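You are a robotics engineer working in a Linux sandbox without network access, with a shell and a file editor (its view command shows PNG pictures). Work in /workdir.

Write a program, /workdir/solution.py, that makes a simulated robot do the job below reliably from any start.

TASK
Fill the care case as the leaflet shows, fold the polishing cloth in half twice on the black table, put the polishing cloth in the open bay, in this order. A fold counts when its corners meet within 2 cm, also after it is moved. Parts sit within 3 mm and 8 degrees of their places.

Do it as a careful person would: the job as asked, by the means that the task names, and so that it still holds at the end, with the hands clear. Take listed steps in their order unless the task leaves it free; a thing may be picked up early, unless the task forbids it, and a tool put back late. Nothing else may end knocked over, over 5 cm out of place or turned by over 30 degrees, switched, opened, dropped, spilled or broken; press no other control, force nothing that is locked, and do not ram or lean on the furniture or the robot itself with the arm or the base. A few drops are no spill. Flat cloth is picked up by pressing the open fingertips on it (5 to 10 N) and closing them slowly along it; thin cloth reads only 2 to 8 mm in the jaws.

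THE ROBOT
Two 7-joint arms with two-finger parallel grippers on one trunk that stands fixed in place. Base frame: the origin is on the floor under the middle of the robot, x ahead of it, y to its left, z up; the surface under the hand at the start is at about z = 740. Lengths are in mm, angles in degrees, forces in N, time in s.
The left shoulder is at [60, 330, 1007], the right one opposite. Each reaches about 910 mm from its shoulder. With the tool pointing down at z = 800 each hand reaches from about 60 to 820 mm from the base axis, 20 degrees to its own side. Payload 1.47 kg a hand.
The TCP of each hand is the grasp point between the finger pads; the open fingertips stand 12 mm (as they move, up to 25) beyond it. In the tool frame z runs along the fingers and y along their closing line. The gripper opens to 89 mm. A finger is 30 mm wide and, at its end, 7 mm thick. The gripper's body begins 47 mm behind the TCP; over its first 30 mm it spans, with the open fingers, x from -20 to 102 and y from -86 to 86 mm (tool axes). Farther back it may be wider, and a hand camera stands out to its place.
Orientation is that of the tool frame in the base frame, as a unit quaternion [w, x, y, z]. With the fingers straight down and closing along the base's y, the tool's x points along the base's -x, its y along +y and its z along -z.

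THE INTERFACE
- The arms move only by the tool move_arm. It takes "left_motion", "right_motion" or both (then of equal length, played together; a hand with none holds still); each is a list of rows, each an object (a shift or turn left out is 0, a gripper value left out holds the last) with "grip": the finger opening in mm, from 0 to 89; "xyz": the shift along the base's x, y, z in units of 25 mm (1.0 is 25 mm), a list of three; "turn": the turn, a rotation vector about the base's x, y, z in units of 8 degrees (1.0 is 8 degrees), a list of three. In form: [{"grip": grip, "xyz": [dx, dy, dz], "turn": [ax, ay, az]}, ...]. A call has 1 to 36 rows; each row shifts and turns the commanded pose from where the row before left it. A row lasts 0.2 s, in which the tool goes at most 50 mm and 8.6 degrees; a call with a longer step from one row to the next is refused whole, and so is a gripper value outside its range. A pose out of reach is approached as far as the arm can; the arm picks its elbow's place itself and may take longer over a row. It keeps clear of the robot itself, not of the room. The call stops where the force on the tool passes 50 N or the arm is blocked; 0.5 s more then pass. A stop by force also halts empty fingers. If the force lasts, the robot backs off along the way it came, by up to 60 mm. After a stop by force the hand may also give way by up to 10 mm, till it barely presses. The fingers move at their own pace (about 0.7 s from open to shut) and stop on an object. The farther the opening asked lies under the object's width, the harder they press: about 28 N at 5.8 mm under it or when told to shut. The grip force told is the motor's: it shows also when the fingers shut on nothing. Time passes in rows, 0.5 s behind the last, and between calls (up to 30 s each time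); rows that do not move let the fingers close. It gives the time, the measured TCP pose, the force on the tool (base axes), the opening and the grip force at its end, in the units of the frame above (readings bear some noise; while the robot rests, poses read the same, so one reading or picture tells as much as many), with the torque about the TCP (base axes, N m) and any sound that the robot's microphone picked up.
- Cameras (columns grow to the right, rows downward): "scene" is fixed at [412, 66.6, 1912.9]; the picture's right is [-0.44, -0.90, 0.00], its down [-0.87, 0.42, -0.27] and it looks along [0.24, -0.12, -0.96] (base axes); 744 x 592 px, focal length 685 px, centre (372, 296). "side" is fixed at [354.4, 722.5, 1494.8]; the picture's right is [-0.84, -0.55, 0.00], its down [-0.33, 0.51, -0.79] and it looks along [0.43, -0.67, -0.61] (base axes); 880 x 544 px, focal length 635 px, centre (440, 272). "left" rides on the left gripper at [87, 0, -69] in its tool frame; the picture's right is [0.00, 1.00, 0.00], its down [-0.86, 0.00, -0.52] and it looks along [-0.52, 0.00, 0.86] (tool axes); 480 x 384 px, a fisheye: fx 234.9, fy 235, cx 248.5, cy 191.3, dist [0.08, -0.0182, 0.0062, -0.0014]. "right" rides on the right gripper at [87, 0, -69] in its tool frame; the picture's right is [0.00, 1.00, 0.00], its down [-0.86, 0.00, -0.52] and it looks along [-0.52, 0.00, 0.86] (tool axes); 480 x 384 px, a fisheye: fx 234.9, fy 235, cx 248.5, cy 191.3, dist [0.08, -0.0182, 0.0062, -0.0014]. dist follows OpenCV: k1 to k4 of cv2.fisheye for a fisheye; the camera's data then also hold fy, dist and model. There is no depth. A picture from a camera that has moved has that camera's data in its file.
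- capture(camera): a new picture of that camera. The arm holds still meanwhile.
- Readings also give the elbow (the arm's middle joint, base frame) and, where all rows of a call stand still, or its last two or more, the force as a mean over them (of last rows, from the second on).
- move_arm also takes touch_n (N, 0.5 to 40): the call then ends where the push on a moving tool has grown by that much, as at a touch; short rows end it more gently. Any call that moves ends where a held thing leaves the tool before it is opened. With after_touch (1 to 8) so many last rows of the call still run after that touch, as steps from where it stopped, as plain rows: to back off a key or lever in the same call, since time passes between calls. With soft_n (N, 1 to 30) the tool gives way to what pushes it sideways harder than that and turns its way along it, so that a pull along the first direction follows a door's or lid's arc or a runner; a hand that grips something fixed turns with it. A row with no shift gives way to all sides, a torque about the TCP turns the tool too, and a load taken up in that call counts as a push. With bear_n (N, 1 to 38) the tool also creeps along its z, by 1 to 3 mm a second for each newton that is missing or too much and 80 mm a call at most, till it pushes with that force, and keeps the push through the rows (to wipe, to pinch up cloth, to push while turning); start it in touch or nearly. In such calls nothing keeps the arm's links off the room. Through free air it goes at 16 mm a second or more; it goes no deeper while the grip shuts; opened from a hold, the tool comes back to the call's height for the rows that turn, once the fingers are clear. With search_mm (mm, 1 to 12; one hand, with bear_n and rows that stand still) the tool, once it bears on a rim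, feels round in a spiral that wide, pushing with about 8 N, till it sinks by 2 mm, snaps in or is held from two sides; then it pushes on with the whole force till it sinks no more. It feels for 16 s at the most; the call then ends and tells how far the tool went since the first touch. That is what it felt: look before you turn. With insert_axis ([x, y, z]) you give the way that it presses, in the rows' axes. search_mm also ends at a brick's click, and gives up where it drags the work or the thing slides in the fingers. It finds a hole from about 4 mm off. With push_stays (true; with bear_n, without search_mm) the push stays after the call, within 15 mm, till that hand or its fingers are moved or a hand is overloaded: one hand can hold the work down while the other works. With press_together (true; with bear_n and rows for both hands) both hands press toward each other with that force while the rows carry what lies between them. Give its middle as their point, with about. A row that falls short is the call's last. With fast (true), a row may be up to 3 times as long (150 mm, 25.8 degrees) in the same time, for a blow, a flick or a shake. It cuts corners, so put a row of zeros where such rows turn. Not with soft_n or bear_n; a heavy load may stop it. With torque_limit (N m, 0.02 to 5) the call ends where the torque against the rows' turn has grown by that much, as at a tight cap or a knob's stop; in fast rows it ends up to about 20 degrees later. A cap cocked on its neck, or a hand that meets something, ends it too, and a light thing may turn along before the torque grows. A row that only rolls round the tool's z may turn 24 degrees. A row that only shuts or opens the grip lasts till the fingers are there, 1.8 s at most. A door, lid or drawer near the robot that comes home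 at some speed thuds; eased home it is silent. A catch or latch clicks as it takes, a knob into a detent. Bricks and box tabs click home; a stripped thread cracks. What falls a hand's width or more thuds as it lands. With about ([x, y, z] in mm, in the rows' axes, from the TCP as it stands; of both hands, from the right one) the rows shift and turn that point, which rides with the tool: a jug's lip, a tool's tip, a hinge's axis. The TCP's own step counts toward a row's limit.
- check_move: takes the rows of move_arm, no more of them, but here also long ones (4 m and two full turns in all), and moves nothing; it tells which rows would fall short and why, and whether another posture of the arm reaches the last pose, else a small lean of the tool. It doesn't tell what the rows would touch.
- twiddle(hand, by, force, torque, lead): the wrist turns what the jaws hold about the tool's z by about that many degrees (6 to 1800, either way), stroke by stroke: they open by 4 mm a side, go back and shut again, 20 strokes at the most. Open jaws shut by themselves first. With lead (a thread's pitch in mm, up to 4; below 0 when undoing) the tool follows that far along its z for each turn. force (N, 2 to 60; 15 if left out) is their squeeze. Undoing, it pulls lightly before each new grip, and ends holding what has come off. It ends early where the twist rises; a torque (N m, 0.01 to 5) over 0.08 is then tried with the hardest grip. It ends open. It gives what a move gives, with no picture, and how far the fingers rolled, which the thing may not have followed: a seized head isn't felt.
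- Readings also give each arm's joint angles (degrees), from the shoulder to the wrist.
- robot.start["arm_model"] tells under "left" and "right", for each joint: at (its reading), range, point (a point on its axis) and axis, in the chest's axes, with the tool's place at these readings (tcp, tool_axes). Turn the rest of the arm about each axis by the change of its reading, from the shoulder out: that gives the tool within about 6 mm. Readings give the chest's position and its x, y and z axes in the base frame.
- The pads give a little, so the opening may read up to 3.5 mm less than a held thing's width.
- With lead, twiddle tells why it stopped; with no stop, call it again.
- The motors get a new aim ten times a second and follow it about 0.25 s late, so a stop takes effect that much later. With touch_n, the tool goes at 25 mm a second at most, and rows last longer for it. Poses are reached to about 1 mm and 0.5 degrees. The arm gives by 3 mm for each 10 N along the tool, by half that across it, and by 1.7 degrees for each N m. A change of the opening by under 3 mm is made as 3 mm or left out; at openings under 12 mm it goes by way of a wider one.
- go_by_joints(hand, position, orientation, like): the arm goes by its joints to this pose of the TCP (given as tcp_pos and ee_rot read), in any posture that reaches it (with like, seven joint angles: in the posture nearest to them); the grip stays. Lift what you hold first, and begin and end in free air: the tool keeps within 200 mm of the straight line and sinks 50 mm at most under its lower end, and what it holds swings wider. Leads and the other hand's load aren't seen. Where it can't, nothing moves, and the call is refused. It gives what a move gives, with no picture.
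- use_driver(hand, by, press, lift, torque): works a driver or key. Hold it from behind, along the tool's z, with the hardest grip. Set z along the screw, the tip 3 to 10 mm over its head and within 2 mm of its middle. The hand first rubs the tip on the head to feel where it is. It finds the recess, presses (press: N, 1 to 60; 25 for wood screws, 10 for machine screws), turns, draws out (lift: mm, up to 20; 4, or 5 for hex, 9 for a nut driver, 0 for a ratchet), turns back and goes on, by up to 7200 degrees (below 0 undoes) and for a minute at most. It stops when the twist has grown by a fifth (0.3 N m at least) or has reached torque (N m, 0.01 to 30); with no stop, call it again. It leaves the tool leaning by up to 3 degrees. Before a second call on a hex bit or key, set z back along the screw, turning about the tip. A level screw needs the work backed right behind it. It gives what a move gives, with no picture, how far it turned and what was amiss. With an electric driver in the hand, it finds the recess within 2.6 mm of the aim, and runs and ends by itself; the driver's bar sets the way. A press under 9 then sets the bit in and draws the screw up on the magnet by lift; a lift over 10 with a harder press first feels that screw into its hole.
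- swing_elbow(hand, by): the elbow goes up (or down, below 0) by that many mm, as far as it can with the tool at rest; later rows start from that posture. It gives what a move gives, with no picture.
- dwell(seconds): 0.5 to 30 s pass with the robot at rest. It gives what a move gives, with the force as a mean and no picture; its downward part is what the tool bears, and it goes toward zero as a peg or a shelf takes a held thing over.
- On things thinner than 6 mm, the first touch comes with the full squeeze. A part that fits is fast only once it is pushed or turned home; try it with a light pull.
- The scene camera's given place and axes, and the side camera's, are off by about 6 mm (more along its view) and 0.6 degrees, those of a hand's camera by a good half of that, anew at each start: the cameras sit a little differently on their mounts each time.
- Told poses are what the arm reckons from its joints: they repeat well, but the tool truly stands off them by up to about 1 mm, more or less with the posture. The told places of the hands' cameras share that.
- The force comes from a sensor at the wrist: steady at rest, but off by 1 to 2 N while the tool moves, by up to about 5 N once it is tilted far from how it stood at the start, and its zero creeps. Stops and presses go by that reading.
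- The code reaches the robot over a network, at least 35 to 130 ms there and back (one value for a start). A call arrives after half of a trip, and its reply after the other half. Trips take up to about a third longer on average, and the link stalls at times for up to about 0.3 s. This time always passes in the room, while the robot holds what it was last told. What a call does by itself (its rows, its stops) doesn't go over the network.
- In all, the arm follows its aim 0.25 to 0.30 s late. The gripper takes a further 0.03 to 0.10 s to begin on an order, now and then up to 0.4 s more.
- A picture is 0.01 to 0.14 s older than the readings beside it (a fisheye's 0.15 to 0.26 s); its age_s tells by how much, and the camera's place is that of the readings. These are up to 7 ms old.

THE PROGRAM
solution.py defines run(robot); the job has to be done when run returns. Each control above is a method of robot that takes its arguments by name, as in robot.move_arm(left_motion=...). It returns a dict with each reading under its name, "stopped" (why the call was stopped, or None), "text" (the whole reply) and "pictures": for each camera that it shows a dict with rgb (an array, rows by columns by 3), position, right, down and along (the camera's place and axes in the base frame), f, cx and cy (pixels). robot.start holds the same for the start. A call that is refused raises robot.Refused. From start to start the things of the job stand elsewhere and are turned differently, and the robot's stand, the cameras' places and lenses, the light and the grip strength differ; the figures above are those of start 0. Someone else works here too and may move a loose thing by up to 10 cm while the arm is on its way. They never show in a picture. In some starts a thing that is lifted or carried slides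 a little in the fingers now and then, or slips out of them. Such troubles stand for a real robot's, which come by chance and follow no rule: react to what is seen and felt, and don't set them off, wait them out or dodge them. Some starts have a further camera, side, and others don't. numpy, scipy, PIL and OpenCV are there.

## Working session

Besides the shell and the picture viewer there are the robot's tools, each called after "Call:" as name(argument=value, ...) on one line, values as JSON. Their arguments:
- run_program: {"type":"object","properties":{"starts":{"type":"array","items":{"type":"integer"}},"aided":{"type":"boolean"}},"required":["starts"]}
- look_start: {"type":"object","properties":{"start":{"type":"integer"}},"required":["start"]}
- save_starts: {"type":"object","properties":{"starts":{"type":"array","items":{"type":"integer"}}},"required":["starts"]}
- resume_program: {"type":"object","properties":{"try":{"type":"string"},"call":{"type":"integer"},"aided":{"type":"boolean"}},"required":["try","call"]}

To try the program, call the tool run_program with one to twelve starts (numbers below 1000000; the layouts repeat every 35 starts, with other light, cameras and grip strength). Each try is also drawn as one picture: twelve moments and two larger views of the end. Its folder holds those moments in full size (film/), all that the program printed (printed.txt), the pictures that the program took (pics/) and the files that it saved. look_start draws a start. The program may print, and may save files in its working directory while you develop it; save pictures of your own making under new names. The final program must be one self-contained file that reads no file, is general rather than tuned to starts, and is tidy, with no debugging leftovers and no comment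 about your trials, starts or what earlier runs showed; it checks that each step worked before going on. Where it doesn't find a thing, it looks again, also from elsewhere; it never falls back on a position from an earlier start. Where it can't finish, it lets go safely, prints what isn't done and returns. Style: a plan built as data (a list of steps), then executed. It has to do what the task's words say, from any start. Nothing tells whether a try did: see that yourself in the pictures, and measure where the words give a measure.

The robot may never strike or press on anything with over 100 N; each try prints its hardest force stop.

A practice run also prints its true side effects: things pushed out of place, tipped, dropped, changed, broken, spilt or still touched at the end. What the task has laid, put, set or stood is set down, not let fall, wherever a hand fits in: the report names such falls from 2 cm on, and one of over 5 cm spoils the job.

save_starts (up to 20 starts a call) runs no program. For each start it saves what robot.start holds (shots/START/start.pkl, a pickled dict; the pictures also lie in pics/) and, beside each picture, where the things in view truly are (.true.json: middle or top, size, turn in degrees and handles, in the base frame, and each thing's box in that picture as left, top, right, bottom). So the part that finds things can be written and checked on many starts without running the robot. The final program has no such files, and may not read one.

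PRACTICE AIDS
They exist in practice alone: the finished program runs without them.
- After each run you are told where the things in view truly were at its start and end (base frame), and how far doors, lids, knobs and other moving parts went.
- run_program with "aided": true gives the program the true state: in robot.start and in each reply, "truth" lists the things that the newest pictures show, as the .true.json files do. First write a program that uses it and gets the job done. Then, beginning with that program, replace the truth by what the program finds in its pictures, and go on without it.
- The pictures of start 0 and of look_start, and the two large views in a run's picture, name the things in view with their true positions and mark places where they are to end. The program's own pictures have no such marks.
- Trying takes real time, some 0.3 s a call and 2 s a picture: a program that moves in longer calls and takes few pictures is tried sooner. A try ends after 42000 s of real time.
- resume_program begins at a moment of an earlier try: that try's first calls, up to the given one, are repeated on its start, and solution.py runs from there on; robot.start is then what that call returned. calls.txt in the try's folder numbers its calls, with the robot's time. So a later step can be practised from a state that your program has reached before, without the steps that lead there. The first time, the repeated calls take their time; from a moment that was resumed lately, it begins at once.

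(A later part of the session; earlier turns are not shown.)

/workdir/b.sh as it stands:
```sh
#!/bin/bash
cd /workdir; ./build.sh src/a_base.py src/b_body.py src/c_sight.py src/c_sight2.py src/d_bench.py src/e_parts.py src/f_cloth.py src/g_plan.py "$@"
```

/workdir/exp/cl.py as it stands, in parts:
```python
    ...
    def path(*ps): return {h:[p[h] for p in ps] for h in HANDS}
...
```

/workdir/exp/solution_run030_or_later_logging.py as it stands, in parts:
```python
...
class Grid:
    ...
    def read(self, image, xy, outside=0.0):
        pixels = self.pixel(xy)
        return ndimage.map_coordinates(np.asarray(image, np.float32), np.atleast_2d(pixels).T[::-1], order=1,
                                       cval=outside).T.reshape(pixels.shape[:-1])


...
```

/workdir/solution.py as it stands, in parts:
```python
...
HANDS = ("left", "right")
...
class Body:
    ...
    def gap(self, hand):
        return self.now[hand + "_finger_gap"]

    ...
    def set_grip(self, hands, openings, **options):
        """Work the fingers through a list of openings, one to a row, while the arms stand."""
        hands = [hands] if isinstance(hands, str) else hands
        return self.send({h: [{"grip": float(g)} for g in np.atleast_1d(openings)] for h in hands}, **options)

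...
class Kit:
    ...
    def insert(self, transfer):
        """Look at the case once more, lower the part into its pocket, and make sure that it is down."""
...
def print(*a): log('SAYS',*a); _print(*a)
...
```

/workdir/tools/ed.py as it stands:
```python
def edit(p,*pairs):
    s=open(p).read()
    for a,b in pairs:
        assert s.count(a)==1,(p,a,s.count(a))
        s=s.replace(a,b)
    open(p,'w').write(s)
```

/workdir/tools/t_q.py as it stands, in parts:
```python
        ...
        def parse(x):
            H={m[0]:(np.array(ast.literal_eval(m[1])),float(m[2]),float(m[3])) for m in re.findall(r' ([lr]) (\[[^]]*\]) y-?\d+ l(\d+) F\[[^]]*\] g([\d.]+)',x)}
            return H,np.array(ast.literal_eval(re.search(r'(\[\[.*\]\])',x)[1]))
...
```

```bash
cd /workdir
n=$(grep -n "fell short" runs/038_start668/log.txt | head -1 | cut -d: -f1); sed -n "$((n-16)),$((n+16))p" runs/038_start668/log.txt | cut -c1-420
for s in 703 843 983 773 913 563; do echo == $s; grep -E "^(SEEN [24]|SAYS|CLAMP|    TRUE|OVERHANGS)" runs/038_start$s/log.txt | uniq | grep -B3 -A7 "does not lie flat" | sed -E 's/whole \[[^]]*\]//' | cut -c1-150 | head -24; done
```

```text
SLID (2,)
  [1157.2 r1919] rise r [419.3,76.2,904.3] y90 l0 F[0.1,-0.7,0.8] g88.5 J[40,17,9,106,-3,57,-39] 
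  [1159.6 r1921] look_from r [376.0,26.5,1074.2] y48 l15 F[-0.3,-0.8,1.8] g88.5 J[39,-13,9,117,2,60,-2] 
  pic 72 right survey
SEEN 2 [289, 157, 295, 146] whole [289, 157, 295, 146] D -5 0.5 pic 72 t1160 r1921
    TRUE [296, 298, 3, 4, 294, 296] local [[-9, -91, 3], [285, -59, 5], [287, -56, 4], [-7, -90, 1]]
OVERHANGS [[-26, 66], [268, 95], [288, -62], [-15, -91]] edge [292.1, 77.1]
OVERHANGS [[-26, 66], [268, 95], [288, -62], [-15, -91]] edge [292.1, 77.1]
LEAN (32, 12) ['left', 'right']
LEAN (32, 0) ['right']
  [1165.0 r1926] clamp l [317.3,125.2,887.8] y90 l12 F[-0.1,0.2,-0.1] g88.9 J[6,-35,39,159,20,41,117] r [316.4,3.3,888.4] y-90 l12 F[-0.2,-0.2,1.7] g88.5 J[21,-9,35,141,-8,40,152] 
  [1167.6 r1927] clamp l [291.3,122.4,782.7] y90 l34 F[-0.4,-0.7,0.7] g88.9 J[-17,-31,85,168,-12,15,169] r [290.6,0.1,784.3] y-90 l34 F[-1.2,-0.6,3.1] g88.5 J[-37,-30,104,162,-12,-12,176] 
  [1170.1 r1931] work l [299.4,121.3,776.4] y90 l34 F[-0.2,-0.7,0.4] g57.3 J[-23,-36,95,167,6,12,156] r [299.1,-2.1,778.2] y-90 l34 F[-1.2,-0.3,3.0] g56.6 J[-44,-28,114,161,9,-14,159] 
  [1173.2 r1941] work l [275.8,120.4,768.1] y90 l34 F[0.6,-1.1,2.4] g2.7 J[-19,-32,91,168,-12,13,173] r [274.6,-1.8,768.9] y-90 l34 F[-0.6,-0.1,5.3] g2.3 J[-40,-30,116,162,12,-14,162] 
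CLAMP (0, 32) {'left': ([47, 90], 2.7), 'right': ([-73, -90], 2.3)}
  [1174.4 r1945] quarter l [275.7,120.3,768.0] y90 l34 F[0.2,-1.0,2.1] g2.7 J[-19,-32,91,168,-12,13,173] r [271.9,-0.6,769.5] y-90 l27 F[-0.6,-0.2,3.2] g2.3 J[-40,-24,113,160,10,-5,158] left hand out of reach, approached as far as the arm can: row 1 (row 1: the arm would meet the robot's body; short by 2.0 mm and 7.0 degrees)
SAYS fold the cloth again: an arm fell short of its aim
  [1175.2 r1949] carry l [275.7,120.3,768.3] y90 l34 F[0.0,-1.0,1.5] g2.3 J[-19,-31,91,168,-12,13,173] r [272.8,-0.7,785.4] y-90 l26 F[-0.8,-0.2,2.5] g2.3 J[-32,-22,103,160,10,0,155] left hand out of reach, approached as far as the arm can: row 1 (row 1: the arm would meet the robot's body; short by 14.0 mm and 2.0 degrees)
  [1176.5 r1952] let_go l [275.6,120.5,768.2] y90 l34 F[-0.3,-0.8,0.7] g44.5 J[-19,-31,91,168,-12,13,173] r [272.8,-0.7,784.9] y-90 l26 F[-0.8,-0.5,2.4] g44.9 J[-33,-22,104,160,10,0,155] 
SAYS letting go: an arm fell short of its aim
  [1177.3 r1954] rise l [275.6,120.4,768.2] y90 l34 F[-0.2,-0.7,0.6] g44.5 J[-19,-31,91,168,-12,13,173] r [272.4,0.2,800.8] y-90 l26 F[-0.7,-0.6,2.5] g44.9 J[-23,-22,94,160,11,3,153] left hand out of reach, approached as far as the arm can: row 1 (row 1: the arm would meet the robot's body; short by 19.0 mm and 0.0 degrees)
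SAYS letting go: an arm fell short of its aim
DID fold the cloth again t1177 r1954
  [1178.1 r1956] rise l [275.6,120.5,768.2] y90 l34 F[-0.1,-0.7,0.6] g44.5 J[-19,-31,91,168,-12,13,173] r [272.9,-0.1,815.1] y-90 l26 F[-0.6,-0.2,2.5] g44.9 J[-15,-22,85,160,12,7,152] left hand out of reach, approached as far as the arm can: row 1 (row 1: the arm would meet the robot's body; short by 18.0 mm and 0.0 degrees)
SAYS fold the cloth again: an arm fell short of its aim
  [1179.0 r1957] rise l [275.6,120.5,768.2] y90 l34 F[-0.1,-0.8,0.8] g44.5 J[-19,-31,91,168,-12,13,173] r [272.3,-0.4,827.1] y-90 l26 F[-0.8,-0.4,2.4] g44.9 J[-9,-24,80,159,15,10,149] left hand out of reach, approached as far as the arm can: row 1 (row 1: the arm would meet the robot's body; short by 19.0 mm and 0.0 degrees)
SAYS letting go: an arm fell short of its aim
  [1179.8 r1959] rise l [275.6,120.5,768.2] y90 l34 F[0.0,-0.9,0.7] g44.5 J[-19,-31,91,168,-12,13,173] r [273.1,-0.2,836.4] y-90 l26 F[-0.6,-0.7,2.5] g44.9 J[-5,-25,76,159,16,12,148] left hand out of reach, approached as far as the arm can: row 1 (row 1: the arm would meet the robot's body; short by 19.0 mm and 0.0 degrees)
SAYS letting go: an arm fell short of its aim
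  [1180.7 r1960] rise l [275.6,120.5,768.2] y90 l34 F[-0.1,-0.7,0.7] g44.5 J[-19,-31,91,168,-12,13,173] r [273.2,-0.0,847.2] y-90 l26 F[-0.9,-0.2,2.2] g44.9 J[-1,-26,72,159,17,14,146] left hand out of reach, approached as far as the arm can: row 1 (row 1: the arm would meet the robot's body; short by 18.0 mm and 0.0 degrees)
SAYS slide the halved cloth to the edge: an arm fell short of its aim
  [1181.6 r1962] rise l [275.6,120.5,768.2] y90 l34 F[-0.1,-0.7,0.7] g44.5 J[-19,-31,91,168,-12,13,173] r [273.3,-0.1,853.4] y-90 l26 F[-0.8,-0.4,2.5] g44.9 J[1,-27,69,158,18,16,146] left hand out of reach, approached as far as the arm can: row 1 (row 1: the arm would meet the robot's body; short by 19.0 mm and 0.0 degrees)
SAYS letting go: an arm fell short of its aim
== 703
SEEN 2 [285, 155, 294, 145]  D -8 0.49 pic 49 t659 r933
    TRUE [297, 297, 7, 11, 292, 292] local [[272, -78, 3], [-25, -66, -3], [-24, -58, -10], [267, -74, 1]]
OVERHANGS [[-23, 89], [272, 77], [273, -81], [-25, -68]] edge [291.0, 75.2]
SAYS fold the cloth again: the cloth's end does not lie flat in the jaws
SEEN 2 [293, 155, 292, 147]  D -3 0.49 pic 52 t704 r1017
    TRUE [292, 286, 6, 17, 289, 283] local [[273, -84, 3], [-19, -71, 0], [-12, -65, -14], [270, -79, 1]]
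OVERHANGS [[-18, 84], [278, 75], [272, -84], [-22, -72]] edge [291.0, 75.2]
OVERHANGS [[-18, 84], [278, 75], [272, -84], [-22, -72]] edge [291.1, 75.2]
CLAMP (0, 20) {'left': ([66, 90], 2.8), 'right': ([-54, -90], 3.2)}
    TRUE [216, 194, 3, 28, 215, 192] local [[243, -92, 2], [111, -63, 171], [113, -65, 143], [240, -91, 1]]
SEEN 4 [144, 149, 152, 158]  D 1 0.26 pic 54 t744 r1119
== 843
SEEN 2 [272, 155, 285, 150]  D -15 0.48 pic 55 t754 r1022
    TRUE [296, 295, 5, 3, 292, 291] local [[275, -75, 3], [-21, -75, -4], [-20, -74, -7], [271, -73, 1]]
OVERHANGS [[-25, 80], [271, 81], [276, -75], [-25, -75]] edge [291.1, 75.3]
SAYS fold the cloth again: the cloth's end does not lie flat in the jaws
SEEN 2 [271, 155, 278, 148]  D -14 0.46 pic 58 t797 r1101
    TRUE [292, 292, 3, 7, 290, 290] local [[268, -78, 3], [-24, -75, -5], [-24, -73, -12], [266, -76, 1]]
SEEN 2 [291, 156, 279, 150]  D 11 0.49 pic 59 t809 r1116
    TRUE [292, 292, 4, 6, 289, 289] local [[274, -82, 3], [-18, -74, -3], [-18, -73, -9], [271, -80, 1]]
OVERHANGS [[-20, 81], [276, 74], [275, -84], [-23, -73]] edge [291.4, 75.3]
CLAMP (0, 20) {'left': ([64, 90], 9.7), 'right': ([-56, -90], 3.3)}
    TRUE [212, 194, 3, 24, 213, 194] local [[243, -92, 3], [112, -66, 168], [113, -66, 144], [241, -92, 1]]
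== 983
    TRUE [296, 297, 5, 2, 292, 292] local [[274, -79, 3], [-22, -68, -8], [-22, -67, -10], [270, -76, 1]]
OVERHANGS [[-25, 89], [271, 76], [272, -82], [-22, -69]] edge [291.8, 76.7]
OVERHANGS [[-25, 89], [272, 76], [272, -82], [-22, -69]] edge [291.7, 76.7]
SAYS fold the cloth again: the cloth's end does not lie flat in the jaws
SEEN 2 [294, 157, 276, 157]  D 11 0.48 pic 53 t725 r1050
    TRUE [292, 286, 4, 11, 292, 286] local [[274, -82, 2], [-18, -72, -6], [-11, -70, -14], [274, -78, 1]]
OVERHANGS [[-21, 84], [276, 76], [274, -84], [-20, -72]] edge [291.9, 76.7]
OVERHANGS [[-20, 84], [276, 76], [274, -84], [-20, -72]] edge [291.8, 76.7]
CLAMP (0, 20) {'left': ([66, 90], 12.0), 'right': ([-54, -90], 11.6)}
    TRUE [217, 210, 3, 9, 217, 210] local [[249, -94, 1], [106, -65, 161], [106, -66, 152], [250, -91, 1]]
SEEN 4 [130, 160, 154, 158]  D 5 0.26 pic 55 t763 r1138
== 773
    TRUE [295, 297, 8, 3, 293, 294] local [[272, -79, 8], [-23, -71, -7], [-24, -69, -9], [270, -76, 1]]
OVERHANGS [[-24, 86], [272, 77], [275, -79], [-21, -72]] edge [291.1, 76.1]
OVERHANGS [[-24, 86], [273, 77], [275, -79], [-21, -72]] edge [291.0, 76.1]
SAYS fold the cloth again: the cloth's end does not lie flat in the jaws
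SEEN 2 [155, 296, 155, 296]  D -3 0.5 pic 74 t1314 r2271
    TRUE [295, 298, 4, 9, 293, 296] local [[252, -5, 5], [252, 290, 1], [254, 293, 9], [253, -3, 8]]
SEEN 2 [294, 156, 293, 155]  D 4 0.5 pic 75 t1330 r2295
    TRUE [292, 295, 5, 10, 289, 292] local [[323, 164, 5], [31, 162, 1], [28, 164, 10], [320, 166, 9]]
SEEN 2 [285, 155, 291, 150]  D 3 0.49 pic 76 t1344 r2321
    TRUE [280, 291, 5, 19, 277, 288] local [[268, 82, 5], [-11, 74, -12], [-23, 80, 1], [265, 83, 9]]
OVERHANGS [[-28, 77], [268, 85], [274, -73], [-23, -78]] edge [291.3, 76.1]
== 913
SEEN 2 [282, 154, 281, 155]  D -1 0.48 pic 63 t774 r1088
    TRUE [294, 295, 5, 6, 291, 292] local [[271, -78, 6], [-23, -70, -7], [-23, -69, -13], [268, -79, 2]]
OVERHANGS [[-23, 85], [273, 76], [273, -82], [-22, -71]] edge [291.0, 75.0]
SAYS fold the cloth again: the cloth's end does not lie flat in the jaws
SEEN 2 [143, 319, 147, 315]  D 2 0.5 pic 71 t1036 r1742
    TRUE [4, 315, 313, 312, 310, 18] local [[246, -16, 10], [245, -13, 7], [248, 299, 2], [242, 297, 19]]
SEEN 2 [314, 147, 314, 144]  D -2 0.5 pic 72 t1052 r1765
    TRUE [4, 313, 311, 312, 310, 19] local [[334, 167, 10], [333, 165, 7], [21, 160, 1], [23, 154, 19]]
SEEN 2 [309, 145, 300, 137]  D 15 0.48 pic 73 t1066 r1785
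    TRUE [3, 303, 307, 303, 307, 25] local [[286, 78, 10], [286, 76, 8], [-16, 76, -10], [-21, 69, 14]]
SEEN 2 [311, 146, 297, 135]  D 18 0.48 pic 74 t1079 r1801
    TRUE [2, 304, 307, 303, 306, 25] local [[286, 73, 10], [285, 72, 8], [-17, 76, -10], [-21, 70, 14]]
OVERHANGS [[-28, 76], [288, 73], [292, -75], [-20, -70]] edge [291.0, 75.0]
SAYS fold the cloth again: the cloth's end does not lie flat in the jaws
SEEN 2 [146, 317, 145, 319]  D 5 0.51 pic 83 t1307 r2191
    TRUE [6, 318, 314, 314, 310, 14] local [[246, -14, 11], [245, -10, 7], [246, 304, 4], [243, 300, 17]]
SEEN 2 [317, 145, 316, 145]  D -3 0.5 pic 84 t1323 r2216
    TRUE [4, 314, 311, 312, 309, 15] local [[336, 172, 10], [334, 170, 7], [22, 165, 4], [25, 161, 18]]
SEEN 2 [312, 145, 300, 146]  D 8 0.5 pic 85 t1337 r2237
    TRUE [4, 308, 309, 306, 307, 24] local [[288, 82, 10], [286, 80, 7], [-19, 74, -10], [-21, 70, 14]]
OVERHANGS [[-28, 73], [290, 82], [295, -66], [-20, -75]] edge [291.4, 75.0]
== 563
SEEN 2 [286, 153, 287, 156]  D -4 0.49 pic 54 t734 r1044
    TRUE [297, 299, 4, 5, 294, 296] local [[276, -77, 3], [-21, -73, -2], [-23, -72, -6], [273, -75, 1]]
OVERHANGS [[-24, 82], [272, 80], [277, -78], [-25, -75]] edge [291.1, 76.9]
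SAYS fold the cloth again: the cloth's end does not lie flat in the jaws
SAYS spread the cloth: a corner left the fingers
SEEN 2 [156, 295, 154, 297]  D -3 0.5 pic 73 t1374 r2521
    TRUE [294, 300, 8, 6, 287, 293] local [[258, -5, 1], [256, 289, 3], [258, 295, 3], [260, 2, 3]]
SEEN 2 [292, 154, 293, 152]  D 3 0.49 pic 74 t1392 r2547
    TRUE [289, 294, 6, 5, 283, 288] local [[26, 12, 1], [315, 9, 2], [320, 7, 3], [32, 11, 2]]
SEEN 2 [285, 152, 292, 145]  D 4 0.48 pic 75 t1406 r2567
    TRUE [290, 295, 8, 5, 286, 290] local [[-24, -68, -11], [266, -76, 2], [270, -78, 3], [-20, -70, -4]]
OVERHANGS [[-24, 87], [268, 78], [272, -76], [-23, -69]] edge [291.1, 76.9]
SAYS fold the cloth again: the cloth's end does not lie flat in the jaws
SAYS spread the cloth: stopped in row 4 (left hand): the held thing left the tool; the commanded pose is now the measured one
SEEN 2 [143, 320, 141, 313]  D -5 0.5 pic 91 t1925 r3682
    TRUE [4, 320, 315, 316, 311, 8] local [[247, -17, 9], [247, -13, 11], [248, 303, 7], [248, 298, 1]]
SEEN 2 [312, 142, 315, 140]  D 2 0.49 pic 92 t1943 r3710
    TRUE [3, 314, 310, 311, 307, 7] local [[22, 25, 9], [25, 26, 10], [336, 21, 7], [332, 21, 1]]
SEEN 2 [301, 142, 319, 138]  D 0 0.48 pic 93 t1957 r3730
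    TRUE [5, 319, 315, 316, 312, 7] local [[-27, -59, 3], [-24, -58, 7], [292, -68, 7], [288, -67, 1]]
```

```bash
cd /workdir; cat src/b_body.py
```

```text
# ---------------------------------------------------------------- the robot

ROW_TIME = 0.2
MOST_ROWS = 36
WRIST_BACK, WRIST_OUT = 247.0, 76.0
ARM_FOLDED, ARM_SPAN = 220.0, 634.0
ROLL_RANGE = 150.0
CAMERA_AT = np.array([87.0, 0.0, -69.0])
STAND_FRONT = 160.0
USUAL_POSTURE = [10.0, -10.0, -10.0, 125.0, 0.0, 65.0, 0.0]


def hand_boxes(gap):
    """The gripper, its camera and the wrist as boxes in the tool frame: lower and upper corners."""
    tip, inner, link = tip_length(gap), gap / 2, 53.0 + 0.4 * gap
    jaw = [[(-15, inner, tip - 8), (15, inner + 7, tip)],
           [(-15, inner, tip - 42), (15, inner + 13, tip - 8)],
           [(-14, inner, -42), (14, (inner + 21 + link) / 2, tip - 42)],
           [(-14, inner, -75), (14, link, -42)]]
    mirrored = [[(a[0], -b[1], a[2]), (b[0], -a[1], b[2])] for a, b in jaw]
    return np.array(jaw + mirrored + [[(-24, -50, -70), (24, 50, -45)], [(-36, -50, -150), (36, 50, -70)],
                                      [(-56, -17, -125), (-32, 17, -78)], [(70, -16, -102), (111, 16, -62)],
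                                      [(36, -10, -135), (90, 10, -85)], [(-46, -46, -300), (46, 46, -150)]], float)


def hand_points(pose, gap):
    """Points all over the hand at this pose."""
    boxes = hand_boxes(gap)
    shares = np.array(list(itertools.product([0.0, 0.5, 1.0], repeat=3)))
    return pose.pos + (boxes[:, :1] + shares * (boxes[:, 1:] - boxes[:, :1])).reshape(-1, 3) @ pose.axes.T


def hand_clearance(pose, gap, points):
    """How near the hand at this pose comes to any of these points."""
    local = (points - pose.pos) @ pose.axes
    local = local[np.abs(local[:, :2]).max(1) < 150.0]
    boxes = hand_boxes(gap)[:, :, None]
    beyond = np.maximum(boxes[:, 0] - local, local - boxes[:, 1])
    return float((np.linalg.norm(np.maximum(beyond, 0.0), axis=-1) + np.minimum(beyond.max(-1), 0.0)).min(initial=40.0))


def wrist_at(pose):
    return pose.pos - WRIST_BACK * pose.axes[:, 2]


class Body:
    """Both arms and the cameras. It keeps track of the commanded poses, as rows are relative."""

    def __init__(self, robot):
        self.robot = robot
        self.now = robot.start
        chest = np.array(self.now["chest position"])
        self.shoulder = {h: chest + robot.start["arm_model"][h]["point"][0] for h in HANDS}
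        self.mount = {h: np.zeros(6) for h in HANDS}
        self.unreached = {h: [] for h in HANDS}
        self.aim = {}
        for hand in HANDS:
            roll = SIDE[hand] * self.now[hand + "_joint angles"][6]
            self.aim[hand] = self.measured(hand, self.outward(hand, self.now[hand + "_tcp_pos"]) + roll)

    def measured(self, hand, yaw_near=None):
        w, x, y, z = self.now[hand + "_ee_rot"]
        yaw_near = self.aim[hand].yaw if yaw_near is None else yaw_near
        return Pose.of(self.now[hand + "_tcp_pos"], Rotation.from_quat([x, y, z, w]), yaw_near)

    def gap(self, hand):
        return self.now[hand + "_finger_gap"]

    @property
    def slipped(self):
        return "left the tool" in (self.now["stopped"] or "")

    def force(self, hand):
        return np.array(self.now[hand + "_force"])

    def outward(self, hand, xy):
        """The bearing from the shoulder to a place; the wrist rolls about equally far to both sides of it."""
        return bearing(np.asarray(xy)[:2] - self.shoulder[hand][:2])

    def stretch(self, hand, pose):
        """How far the wrist is from the shoulder at this pose."""
        finger, span = pose.axes[:, 2], wrist_at(pose) - self.shoulder[hand]
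        along = span @ finger
        return float(np.hypot(along, norm(span - along * finger) - WRIST_OUT))

    def spans(self, hand, pose, spare=0.0):
        return ARM_FOLDED + spare <= self.stretch(hand, pose) <= ARM_SPAN - spare

    def reaches(self, hand, pose):
        """Whether the arm gets there without a joint at its end and without its wrist bending over backward.

        Places of the wrist at which the arm has twice fallen short are kept away from.
        """
        out, wrist = self.outward(hand, pose.pos), wrist_at(pose)
        most_lean = max(12.0, (norm((pose.pos - self.shoulder[hand])[:2]) - 480.0) / 5.0)
        return (abs(pose.yaw - out) <= ROLL_RANGE and pose.lean @ heading(out) <= most_lean
                and SIDE[hand] * wrist[1] > -240.0 and self.spans(hand, pose)
                and sum(norm(wrist - place) < 60.0 for place in self.unreached[hand]) < 2)

    def _least_lean(self, hand, pose_at):
        poses = (pose_at(lean) for lean in sorted(range(-30, 50), key=abs))
        return next((pose for pose in poses if self.spans(hand, pose, 4.0)), None) or pose_at(40.0)

    def reaching(self, hand, tip, yaw, gap=0.0, lean=(0.0, 0.0)):
        """The pose that brings the fingertips to a place, leaning outward or inward no more than it must."""
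        out = heading(self.outward(hand, tip))
        return self._least_lean(hand, lambda more: Pose.by_tip(tip, yaw, lean + more * out, gap))

    def lifted(self, hand, pose, by):
        """The pose with its fingertips higher, leaning further only where the arm is too short for that."""
        if self.spans(hand, pose.raised(by)):
            return pose.raised(by)
        return self.reaching(hand, pose.tip() + [0.0, 0.0, by], pose.yaw, lean=pose.lean)

    def apart(self, poses, gap=40.0):
        """Whether both hands and forearms have room at these poses."""
        wrists = {h: wrist_at(p)[:2] for h, p in poses.items()}
        for hand in HANDS:
            forearm = np.linspace(self.shoulder[hand][:2], wrists[hand] - WRIST_OUT * heading(
                self.outward(hand, wrists[hand])), 30)
            if np.linalg.norm(forearm - wrists[OTHER[hand]], axis=1).min() < 172.0:
                return False
        return hand_clearance(poses["left"], gap, hand_points(poses["right"], gap)) > 8.0

    def could(self, paths):
        """Whether the robot itself reckons that the arms get through these poses from where they stand."""
        reply = self.robot.check_move(**{h + "_motion": [self._row(a, b, None) for a, b in zip([self.aim[h]] + p, p)]
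                                         for h, p in paths.items()})
        return "fall short" not in reply["text"]

    def look(self, camera):
        view = View(self.robot.capture(camera=camera)["pictures"][camera])
        return view.remounted(self.mount[camera]) if camera in HANDS else view

    def send(self, rows, **options):
        self.now = self.robot.move_arm(**{hand + "_motion": r for hand, r in rows.items()}, **options)
        return self.now["stopped"]

    def set_grip(self, hands, openings, **options):
        """Work the fingers through a list of openings, one to a row, while the arms stand."""
        hands = [hands] if isinstance(hands, str) else hands
        return self.send({h: [{"grip": float(g)} for g in np.atleast_1d(openings)] for h in hands}, **options)

    def _spaced(self, paths, speed):
        """Cut paths of equally many poses into rows, with a soft start and a soft end."""
        turn_rate = max(speed, 240.0) / 240.0 * 7.8
        legs = [max(max(norm(b.pos - a.pos) / (speed * ROW_TIME), 1e-3,
                        np.hypot(b.yaw - a.yaw, norm(b.lean - a.lean)) / turn_rate)
                    for a, b in pairs) for pairs in zip(*(itertools.pairwise(p) for p in paths.values()))]
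        marks = np.concatenate([[0.0], np.cumsum(legs)])
        soft_in, soft_out = ([0.5], [0.5, 0.15]) if speed > 80.0 else ([], [])
        steps = soft_in + [1.0] * max(int(np.ceil(marks[-1] - sum(soft_in + soft_out))), int(speed <= 80.0)) + soft_out
        places = np.interp(np.cumsum(steps) / sum(steps) * marks[-1], marks, np.arange(len(marks)))
        whole = np.minimum(places.astype(int), len(legs) - 1)
        return {hand: [path[0]] + [path[i].toward(path[i + 1], place - i) for i, place in zip(whole, places)]
                for hand, path in paths.items()}

    def move(self, paths, speed=240.0, grip=None, rest=0, **options):
        """Take one or both hands through their poses. Returns whether a touch ended the move."""
        paths = {h: [self.aim[h]] + (p if isinstance(p, list) else [p]) for h, p in paths.items()}
        poses = {h: p[1:] + [p[-1]] * rest for h, p in self._spaced(paths, speed).items()}
        count = len(next(iter(poses.values())))
        return any(self._play({h: p[first:first + MOST_ROWS] for h, p in poses.items()}, [grip] * MOST_ROWS,
                              **options, **({"fast": True} if speed > 240.0 else {}))
                   for first in range(0, count, MOST_ROWS))

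    def press(self, poses, grips, force):
        """Play one pose and one opening to a row while the fingertips bear on what is under them."""
        self._play({h: [self.aim[h]] * 4 + [q.shifted(self.aim[h].pos - p[0].pos) for q in p] for h, p in poses.items()},
                   [grips[0]] * 4 + list(grips), bear_n=force)

    def work(self, poses, grips):
        """Play one pose and one opening to a row."""
        self._play(poses, list(grips))

    def _play(self, poses, grips, **options):
        stopped = self.send({h: [self._row(a, b, g) for a, b, g in zip([self.aim[h]] + p, p, grips)]
                             for h, p in poses.items()}, **options)
        touched = "as was asked" in (stopped or "")
        short = [h for h, p in poses.items() if "out of reach" in self.now["text"] and self._off(h, p[-1]) > 6.0]
        for hand in short:
            self.unreached[hand].append(wrist_at(poses[hand][-1]))
        for hand, path in poses.items():
            begin, end = self.aim[hand], path[-1]
            actual = self.measured(hand, min(path, key=lambda pose: self._off(hand, pose)).yaw)
            if touched:
                line = end.pos - begin.pos
                self.aim[hand] = begin.toward(end, (actual.pos - begin.pos) @ line / max(line @ line, 1e-6))
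            elif stopped or short:
                self.aim[hand] = actual
            elif "bear_n" in options:
                finger = end.axes[:, 2]
                self.aim[hand] = end.shifted(((actual.pos - end.pos) @ finger + 0.3 * options["bear_n"]) * finger)
            else:
                free = norm(self.force(hand)) < 3.0
                self.aim[hand] = actual if free and self._off(hand, end) > 3.5 else end
        if short or (stopped and not touched):
            raise Trouble(stopped or "an arm fell short of its aim")
        return touched

    def _off(self, hand, pose):
        actual = self.measured(hand)
        return max(norm(actual.pos - pose.pos), 2.0 * np.degrees((actual.rot * pose.rot.inv()).magnitude()))

    @staticmethod
    def _row(a, b, grip):
        row = {"xyz": ((b.pos - a.pos) / 25.0).tolist(),
               "turn": ((b.rot * a.rot.inv()).as_rotvec(degrees=True) / 8.0).tolist()}
        return row if grip is None else {**row, "grip": float(grip)}

    def trim(self, hand, pose, within=0.6):
        """Take out what is left between the measured pose and the wanted one, unless something holds the hand back."""
        for _ in range(2):
            if self._off(hand, pose) < within or (self._off(hand, pose) > 3.0 and norm(self.force(hand)) > 4.0):
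                break
            self.send({hand: [self._row(self.measured(hand), pose, None), {}]})
        self.aim[hand] = pose

    def rise(self, hands, height):
        """Lift the fingertips straight up to a height, where they are below it."""
        lifts = {h: height - self.aim[h].tip()[2] for h in hands}
        if max(lifts.values()) > 1.0:
            self.move({h: self.lifted(h, self.aim[h], max(by, 0.0)) for h, by in lifts.items()})

    def park(self, hands=HANDS):
        """Take the hands out to the sides, where they hide nothing, with the arms in their usual posture."""
        rests = {h: Pose(np.array([330.0, SIDE[h] * 570.0, 980.0]), SIDE[h] * 30.0) for h in hands}
        away = {h: p for h, p in rests.items() if self._off(h, p) > 5.0}
        if away:
            self.rise(away, 900.0)
            self.move(away)
        for hand in filter(self.is_wound, hands):
            self.unwind(hand, rests[hand])

    def is_wound(self, hand):
        """Whether the arm has drifted far from its usual posture."""
        joints = self.now[hand + "_joint angles"]
        return joints[5] < 10.0 or abs(joints[2]) > 40.0 or abs(joints[4]) > 25.0

    def unwind(self, hand, pose):
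        """Go to a pose by the joints, into the usual posture."""
        x, y, z, w = pose.rot.as_quat()
        try:
            self.now = self.robot.go_by_joints(hand=hand, position=pose.pos.tolist(), orientation=[w, x, y, z],
                                               like=USUAL_POSTURE)
        except self.robot.Refused:
            return
        self.aim[hand] = self.measured(hand, pose.yaw)

    def viewpoint(self, hand, target, distance, yaw=None):
        """A pose from which the hand's camera has the target midway between the fingertips and the picture's top."""
        out = self.outward(hand, target)
        sight = np.array([-np.sin(np.radians(15.0)), 0.0, np.cos(np.radians(15.0))])
        yaw, plumb = (out, 15.0) if yaw is None else (yaw, 0.0)

        def pose_at(lean):
            pose = Pose(np.asarray(target, float), yaw, (plumb + lean) * heading(out))
            return pose.shifted(-pose.axes @ (distance * sight + CAMERA_AT))

        return self._least_lean(hand, pose_at)

    def look_from(self, hand, pose):
        self.rise([hand], min(pose.tip()[2], 880.0))
        self.move({hand: pose}, grip=OPEN, rest=int(self._off(hand, pose) > 5.0))
        return self.look(hand)
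```

```bash
cd /workdir; ls; diff exp/old13_f_cloth.py src/f_cloth.py; wc -l exp/clean_036.py; ls -d */ | head -30
```

```text
__pycache__
b.sh
build.sh
exp
pics
runs
shots
solution.py
src
start0
tools
view
10c10
< ONE_LAYER, FOUR_LAYERS = 3.3, 3.6
---
> ONE_LAYER, CLAMPED_LAYERS = 3.3, {2: (0.0, 5.5), 4: (3.6, np.inf)}
51c51
<         self.best_cover, self.idle_rounds = 0.0, 0
---
>         self.rounds, self.best_cover, self.idle_rounds = 0, 0.0, 0
137a138,142
>     @property
>     def leniency(self):
>         """How much length a kink may take up once it has outlasted many rounds of spreading."""
>         return np.clip(1.5 * (self.rounds - 20), 0.0, 20.0)
> 
139c144,147
<         """While smoothing still helps, less slack is put up with; a dog-ear only once it has outlasted many rounds."""
---
>         """While smoothing still helps, less slack is put up with; a dog-ear only once it has outlasted many rounds.
> 
>         A kink does more harm in the hems that are to meet than in the sides that are to be doubled.
>         """
144c152,153
<         return misfit(self.sheet.whole_tips, [CLOTH, CLOTH[::-1]]) < 9.5
---
>         return (misfit(self.sheet.whole_tips, [CLOTH, CLOTH[::-1]]) < 9.5 + self.leniency
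>                 and self.sheet.lacks[1::2].max() < 9.5 + self.leniency / 2)
153c162
<         play += 8.0 * bool(self.slides)
---
>         play += 8.0 * bool(self.slides) + self.leniency / 3
234c243,246
<         """Lay down what is held of the cloth on the free patch, and lift the hands off it."""
---
>         """Lay down what is held of the cloth on the free patch, and lift the hands off it.
> 
>         Jaws that read empty are opened too, since they may have caught a hem.
>         """
246,247c258,259
<             if tips:
<                 body.set_grip(list(tips), [45.0])
---
>             if shut := [h for h in HANDS if body.gap(h) < 22.0]:
>                 body.set_grip(shut, [45.0 if tips else 22.0])
259c271
<         self.eared_rounds += eared
---
>         self.rounds, self.eared_rounds = self.rounds + 1, self.eared_rounds + eared
570c582
<     def clamp(self, choices, enough, thickness=0.0):
---
>     def clamp(self, choices, enough, layers):
573c585,586
<         An end that feels too thin has a short lower half, and is to be pushed farther out.
---
>         An end that feels too thin has a short lower half, and is to be pushed farther out. One that feels too thick
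>         has drooped and bunched up in the jaws, and is to stand out less far.
586,587c599,601
<         thin = self.overhang == OVERHANG and any(body.gap(h) < thickness for h in paths)
<         if thin or not all(self.holds(h) for h in paths):
---
>         felt, (thinnest, thickest) = [body.gap(h) for h in paths], CLAMPED_LAYERS[layers]
>         change = 10.0 * (min(felt) < thinnest) - 5.0 * (max(felt) > thickest)
>         if (change and self.overhang == OVERHANG) or not all(self.holds(h) for h in paths):
589,591c603,605
<             self.overhang = OVERHANG + 10.0 * bool(thickness)
<             raise Trouble("the fingers did not get all of the cloth's layers")
<         self.lengths, self.slides = None, 0
---
>             self.overhang = OVERHANG + change
>             raise Trouble("the cloth's end does not lie flat in the jaws")
>         self.lengths, self.slides, self.overhang = None, 0, OVERHANG
609c623
<         choice, lean = self.clamp(choices, FAIR_LEAN)
---
>         choice, lean = self.clamp(choices, FAIR_LEAN, 2)
694c708
<         side, way, path = landings[self.clamp([{hand: (y, side)} for side, _, _ in landings], GOOD_LEAN, FOUR_LAYERS)[0]]
---
>         side, way, path = landings[self.clamp([{hand: (y, side)} for side, _, _ in landings], GOOD_LEAN, 4)[0]]
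2707 exp/clean_036.py
__pycache__/
exp/
pics/
runs/
shots/
src/
start0/
tools/
view/
```

```bash
cd /workdir; cp src/f_cloth.py exp/old14_f_cloth.py; cp exp/old13_f_cloth.py src/f_cloth.py; ./b.sh; cmp solution.py exp/clean_036.py && echo same_as_036; grep -n "def let_go" -A24 src/f_cloth.py | sed -n 1,40p; ls -ld --time-style=full-iso runs/03[3-8]* | awk '{print $7,$9}' | tail -50
```

```text
same_as_036
233:    def let_go(self):
234-        """Lay down what is held of the cloth on the free patch, and lift the hands off it."""
235-        body = self.body
236-        self.expect(None)
237-        tips = {h: body.aim[h].tip() for h in HANDS if self.holds(h)}
238-        try:
239-            if any(tip[2] > TABLE_Z + 45.0 or not self.bench.room.free(tip, 10.0) for tip in tips.values()):
240-                here, there = np.mean(list(tips.values()), 0)[:2], self.middle + [60.0, 0.0]
241-                way = [(here, 1010.0), (there - [130.0, 0.0], 1010.0), (there, TABLE_Z + 20.0)]
242-                self.faces_edge = False
243-                body.park([h for h in HANDS if h not in tips])
244-                self.carry({h: [(at(tip[:2] + xy - here, z), body.aim[h].yaw) for xy, z in way] for h, tip in tips.items()}, 160.0)
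245-        finally:
246-            if tips:
247-                body.set_grip(list(tips), [45.0])
248-        body.rise(HANDS, CLEAR_Z)
249-
250-    # -- spreading it
251-
252-    def open_out(self):
253-        """One round toward a flat cloth: smooth it if little is amiss, else hang it by two places and lay it anew.
254-
255-        A dog-ear that neither strokes nor hanging take out lies underneath, so the cloth is then laid on its other face.
256-        """
257-        cover, eared = self.sheet.cover, bool(self.sheet.dog_ears) or (self.sheet.cover > 0.9 and self.sheet.has_dog_ear)
04:16:03.283899900 runs/034_start88
04:13:56.539894554 runs/034_start99
05:07:55.500031168 runs/035_start309
04:43:11.115968560 runs/035_start318
04:58:01.348006108 runs/035_start344
04:42:27.671966727 runs/035_start353
04:44:45.155972526 runs/035_start379
04:42:16.891966272 runs/035_start388
04:54:14.455996538 runs/035_start414
04:41:36.827964583 runs/035_start423
04:47:21.267979111 runs/035_start449
04:41:34.099964468 runs/035_start458
04:47:42.319979998 runs/035_start484
04:43:12.727968628 runs/035_start493
06:06:10.808178595 runs/036_start252
06:05:55.984177969 runs/036_start253
06:18:05.888208756 runs/036_start254
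06:08:11.188183672 runs/036_start255
06:05:50.356177732 runs/036_start256
06:14:21.480199290 runs/036_start257
06:04:18.596173862 runs/036_start258
06:04:52.920175309 runs/036_start259
06:53:40.804298803 runs/036_start260
06:04:04.844173282 runs/036_start261
06:13:42.400197642 runs/036_start262
06:11:57.272193208 runs/036_start263
09:10:27.356644941 runs/037_start287
09:36:30.784710884 runs/037_start288
09:36:51.340711751 runs/037_start289
09:38:00.600714672 runs/037_start291
08:46:16.560583749 runs/037_start294
09:27:10.556687255 runs/037_start295
08:56:11.312608835 runs/037_start296
09:23:10.544751699 runs/037_start298
08:47:39.352587241 runs/037_start519
08:28:15.160538138 runs/037_start528
08:31:07.264545397 runs/037_start563
08:27:22.116535900 runs/037_start598
10:05:57.892785418 runs/038_start295
10:08:04.156790743 runs/038_start330
10:49:02.008894412 runs/038_start563
09:50:04.028745185 runs/038_start633
10:23:32.532829901 runs/038_start668
10:04:28.332781640 runs/038_start703
10:02:39.380777045 runs/038_start738
10:25:11.272834065 runs/038_start773
10:05:44.288784844 runs/038_start808
10:05:54.004785254 runs/038_start843
10:50:58.640899331 runs/038_start913
10:04:43.304782272 runs/038_start983
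```

```bash
cd /workdir; python - <<'E'
import sys; sys.path.insert(0,'tools')
from ed import edit
edit('src/f_cloth.py',
('''        """Lay down what is held of the cloth on the free patch, and lift the hands off it."""
''','''        """Lay down what is held of the cloth on the free patch, and lift the hands off it.

        Jaws that read empty are opened too, since they may have caught a hem.
        """
'''),
('''            if tips:
                body.set_grip(list(tips), [45.0])
''','''            if shut := [h for h in HANDS if body.gap(h) < 22.0]:
                body.set_grip(shut, [45.0 if tips else 22.0])
'''))
E
./b.sh; cp solution.py exp/clean_039.py; diff exp/clean_036.py solution.py; python -c "import ast;ast.parse(open('solution.py').read());import solution;print('ok')"; python -m pyflakes solution.py 2>&1 | head; grep -nE "open\(|pickle|imwrite|np\.save|truth|\.json|TODO|debug" solution.py | head; grep -c "print(" solution.py; grep -n "def set_grip" -A16 solution.py
```

```text
2155c2155,2158
<         """Lay down what is held of the cloth on the free patch, and lift the hands off it."""
---
>         """Lay down what is held of the cloth on the free patch, and lift the hands off it.
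> 
>         Jaws that read empty are opened too, since they may have caught a hem.
>         """
2167,2168c2170,2171
<             if tips:
<                 body.set_grip(list(tips), [45.0])
---
>             if shut := [h for h in HANDS if body.gap(h) < 22.0]:
>                 body.set_grip(shut, [45.0 if tips else 22.0])
ok
python3.13: No module named pyflakes
2
331:    def set_grip(self, hands, openings, **options):
332-        """Work the fingers through a list of openings, one to a row, while the arms stand."""
333-        hands = [hands] if isinstance(hands, str) else hands
334-        return self.send({h: [{"grip": float(g)} for g in np.atleast_1d(openings)] for h in hands}, **options)
335-
336-    def _spaced(self, paths, speed):
337-        """Cut paths of equally many poses into rows, with a soft start and a soft end."""
338-        turn_rate = max(speed, 240.0) / 240.0 * 7.8
339-        legs = [max(max(norm(b.pos - a.pos) / (speed * ROW_TIME), 1e-3,
340-                        np.hypot(b.yaw - a.yaw, norm(b.lean - a.lean)) / turn_rate)
341-                    for a, b in pairs) for pairs in zip(*(itertools.pairwise(p) for p in paths.values()))]
342-        marks = np.concatenate([[0.0], np.cumsum(legs)])
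343-        soft_in, soft_out = ([0.5], [0.5, 0.15]) if speed > 80.0 else ([], [])
344-        steps = soft_in + [1.0] * max(int(np.ceil(marks[-1] - sum(soft_in + soft_out))), int(speed <= 80.0)) + soft_out
345-        places = np.interp(np.cumsum(steps) / sum(steps) * marks[-1], marks, np.arange(len(marks)))
346-        whole = np.minimum(places.astype(int), len(legs) - 1)
347-        return {hand: [path[0]] + [path[i].toward(path[i + 1], place - i) for i, place in zip(whole, places)]
```

Call:
run_program(starts=[264,265])

```text
start 264: the program ran to its end; ended at 957 s after 455 calls; force stops 0; side effects: none; picture: runs/039_start264/film.png
truly, at the start (base frame, mm): care case middle [640.0, -454.0, 760.0], turned -2.0 degrees; groove wash bottle middle [477.0, 209.0, 789.0], turned 117.0 degrees; stylus drops vial middle [657.0, 57.0, 770.0], turned 54.0 degrees; bubble level middle [743.0, 311.0, 756.0], turned 93.0 degrees; singles adapter middle [542.0, 293.0, 759.0], turned 30.0 degrees; tip putty pot middle [726.0, 223.0, 760.0], turned -143.0 degrees; groove brush middle [464.0, 132.0, 759.0], turned -29.0 degrees; polishing cloth middle [578.0, -32.0, 762.0], its own corners [[558.0, 91.0, 743.0], [582.0, -26.0, 741.0], [657.0, -80.0, 745.0], [522.0, -12.0, 741.0]], 21% lying open; black table top [750.0, -120.0, 740.0], turned -90.0 degrees; open bay top [638.0, -515.0, 748.0], turned -2.0 degrees
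truly, at the end (base frame, mm): care case middle [639.0, -454.0, 760.0], turned -2.0 degrees; groove wash bottle middle [574.0, -322.0, 797.0], turned 75.0 degrees; stylus drops vial middle [561.0, -385.0, 778.0], turned 23.0 degrees; bubble level middle [643.0, -324.0, 764.0], turned -65.0 degrees; singles adapter middle [713.0, -325.0, 767.0], turned -23.0 degrees; tip putty pot middle [718.0, -390.0, 768.0], turned 145.0 degrees; groove brush middle [641.0, -388.0, 767.0], turned -1.0 degrees; polishing cloth middle [643.0, -523.0, 753.0], its own corners [[563.0, -581.0, 753.0], [564.0, -579.0, 749.0], [566.0, -590.0, 761.0], [562.0, -586.0, 754.0]], 26% lying open; black table top [750.0, -120.0, 740.0], turned -90.0 degrees; open bay top [638.0, -515.0, 748.0], turned -2.0 degrees
seat the putty pot: stopped in row 4 (right hand): the held thing left the tool; the commanded pose is now the measured one
All done.

start 265: the program ran to its end; ended at 788 s after 386 calls; force stops 0; side effects: none; picture: runs/039_start265/film.png
truly, at the start (base frame, mm): care case middle [650.0, -338.0, 760.0], turned -173.0 degrees; groove wash bottle middle [592.0, -18.0, 789.0], turned 163.0 degrees; stylus drops vial middle [431.0, 368.0, 770.0], turned -36.0 degrees; bubble level middle [527.0, 204.0, 756.0], turned 123.0 degrees; singles adapter middle [721.0, 350.0, 759.0], turned -40.0 degrees; tip putty pot middle [377.0, 149.0, 760.0], turned -67.0 degrees; groove brush middle [675.0, 214.0, 759.0], turned 168.0 degrees; polishing cloth middle [497.0, -10.0, 759.0], its own corners [[472.0, 114.0, 741.0], [488.0, 13.0, 741.0], [593.0, -124.0, 741.0], [415.0, -30.0, 741.0]], 26% lying open; black table top [650.0, -70.0, 740.0], turned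 -90.0 degrees; open bay top [643.0, -277.0, 748.0], turned -173.0 degrees; care kit leaflet middle [894.0, -70.0, 873.0], turned -90.0 degrees
truly, at the end (base frame, mm): care case middle [650.0, -338.0, 760.0], turned -173.0 degrees; groove wash bottle middle [734.0, -459.0, 797.0], turned 124.0 degrees; stylus drops vial middle [737.0, -394.0, 778.0], turned -101.0 degrees; bubble level middle [666.0, -467.0, 764.0], turned 10.0 degrees; singles adapter middle [596.0, -474.0, 767.0], turned -99.0 degrees; tip putty pot middle [581.0, -413.0, 768.0], turned -133.0 degrees; groove brush middle [658.0, -404.0, 767.0], turned -173.0 degrees; polishing cloth middle [650.0, -256.0, 758.0], its own corners [[604.0, -227.0, 749.0], [617.0, -214.0, 749.0], [613.0, -201.0, 749.0], [617.0, -236.0, 749.0]], 17% lying open; black table top [650.0, -70.0, 740.0], turned -90.0 degrees; open bay top [643.0, -277.0, 748.0], turned -173.0 degrees
fold the cloth again: stopped in row 7 (left hand): the arm was blocked (arm near the robot's body); the commanded pose is now the measured one
All done.
```

```bash
cd /workdir; cmp solution.py exp/clean_039.py && echo same; cat runs/039_start265/printed.txt | head -20; ls runs/039_start265 runs/039_start265/pics | tail -40; tail -75 runs/039_start265/calls.txt | cut -c1-220
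```

```text
same
fold the cloth again: stopped in row 7 (left hand): the arm was blocked (arm near the robot's body); the commanded pose is now the measured one
All done.
235_right.json
235_right.png
261_right.json
261_right.png
271_right.json
271_right.png
280_right.json
280_right.png
291_right.json
291_right.png
302_right.json
302_right.png
312_right.json
312_right.png
328_right.json
328_right.png
336_right.json
336_right.png
344_right.json
344_right.png
357_scene.json
357_scene.png
359_right.json
359_right.png
367_right.json
367_right.png
376_right.json
376_right.png
388_right.json
388_right.png
398_right.json
398_right.png
405_right.json
405_right.png
414_right.json
414_right.png
416_right.json
416_right.png
434_right.json
434_right.png
312 632.0 s capture
313 635.7 s move_arm
314 635.8 s capture
315 641.1 s move_arm
316 642.2 s move_arm
317 643.2 s move_arm
318 650.8 s move_arm
319 652.2 s move_arm
320 653.6 s move_arm
321 656.4 s move_arm
322 656.5 s capture
323 659.6 s move_arm
324 660.6 s move_arm
325 661.6 s move_arm
326 664.8 s move_arm
327 666.2 s move_arm
328 667.6 s move_arm
329 670.2 s move_arm
330 670.3 s capture
331 673.9 s move_arm
332 677.8 s go_by_joints
333 677.9 s check_move
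334 678.0 s check_move
335 681.2 s move_arm
336 683.3 s move_arm
337 685.8 s move_arm
338 688.2 s move_arm
339 688.3 s check_move
340 689.7 s move_arm
341 693.1 s move_arm
342 693.2 s capture
343 696.7 s move_arm
344 697.7 s move_arm
345 699.1 s move_arm
346 700.5 s move_arm
347 701.7 s move_arm
348 705.3 s move_arm
349 706.5 s move_arm
350 711.1 s move_arm
351 711.2 s capture
352 715.2 s move_arm
353 716.2 s move_arm
354 723.8 s move_arm
355 725.2 s move_arm
356 726.6 s move_arm
357 730.4 s move_arm
358 730.5 s capture
359 734.8 s move_arm
360 735.8 s move_arm
361 736.8 s move_arm
362 740.2 s move_arm
363 741.6 s move_arm
364 743.0 s move_arm
365 746.8 s move_arm
366 746.9 s capture
367 750.6 s move_arm
368 750.7 s capture
369 751.5 s check_move
370 751.5 s check_move
371 755.1 s move_arm
372 757.0 s move_arm
373 759.3 s move_arm
374 761.8 s move_arm
375 764.5 s move_arm
376 766.3 s move_arm
377 766.4 s check_move
378 771.2 s move_arm
379 775.8 s move_arm
380 776.8 s move_arm
381 778.2 s move_arm
382 779.6 s move_arm
383 780.9 s move_arm
384 784.5 s move_arm
385 784.6 s capture
386 787.8 s move_arm
```

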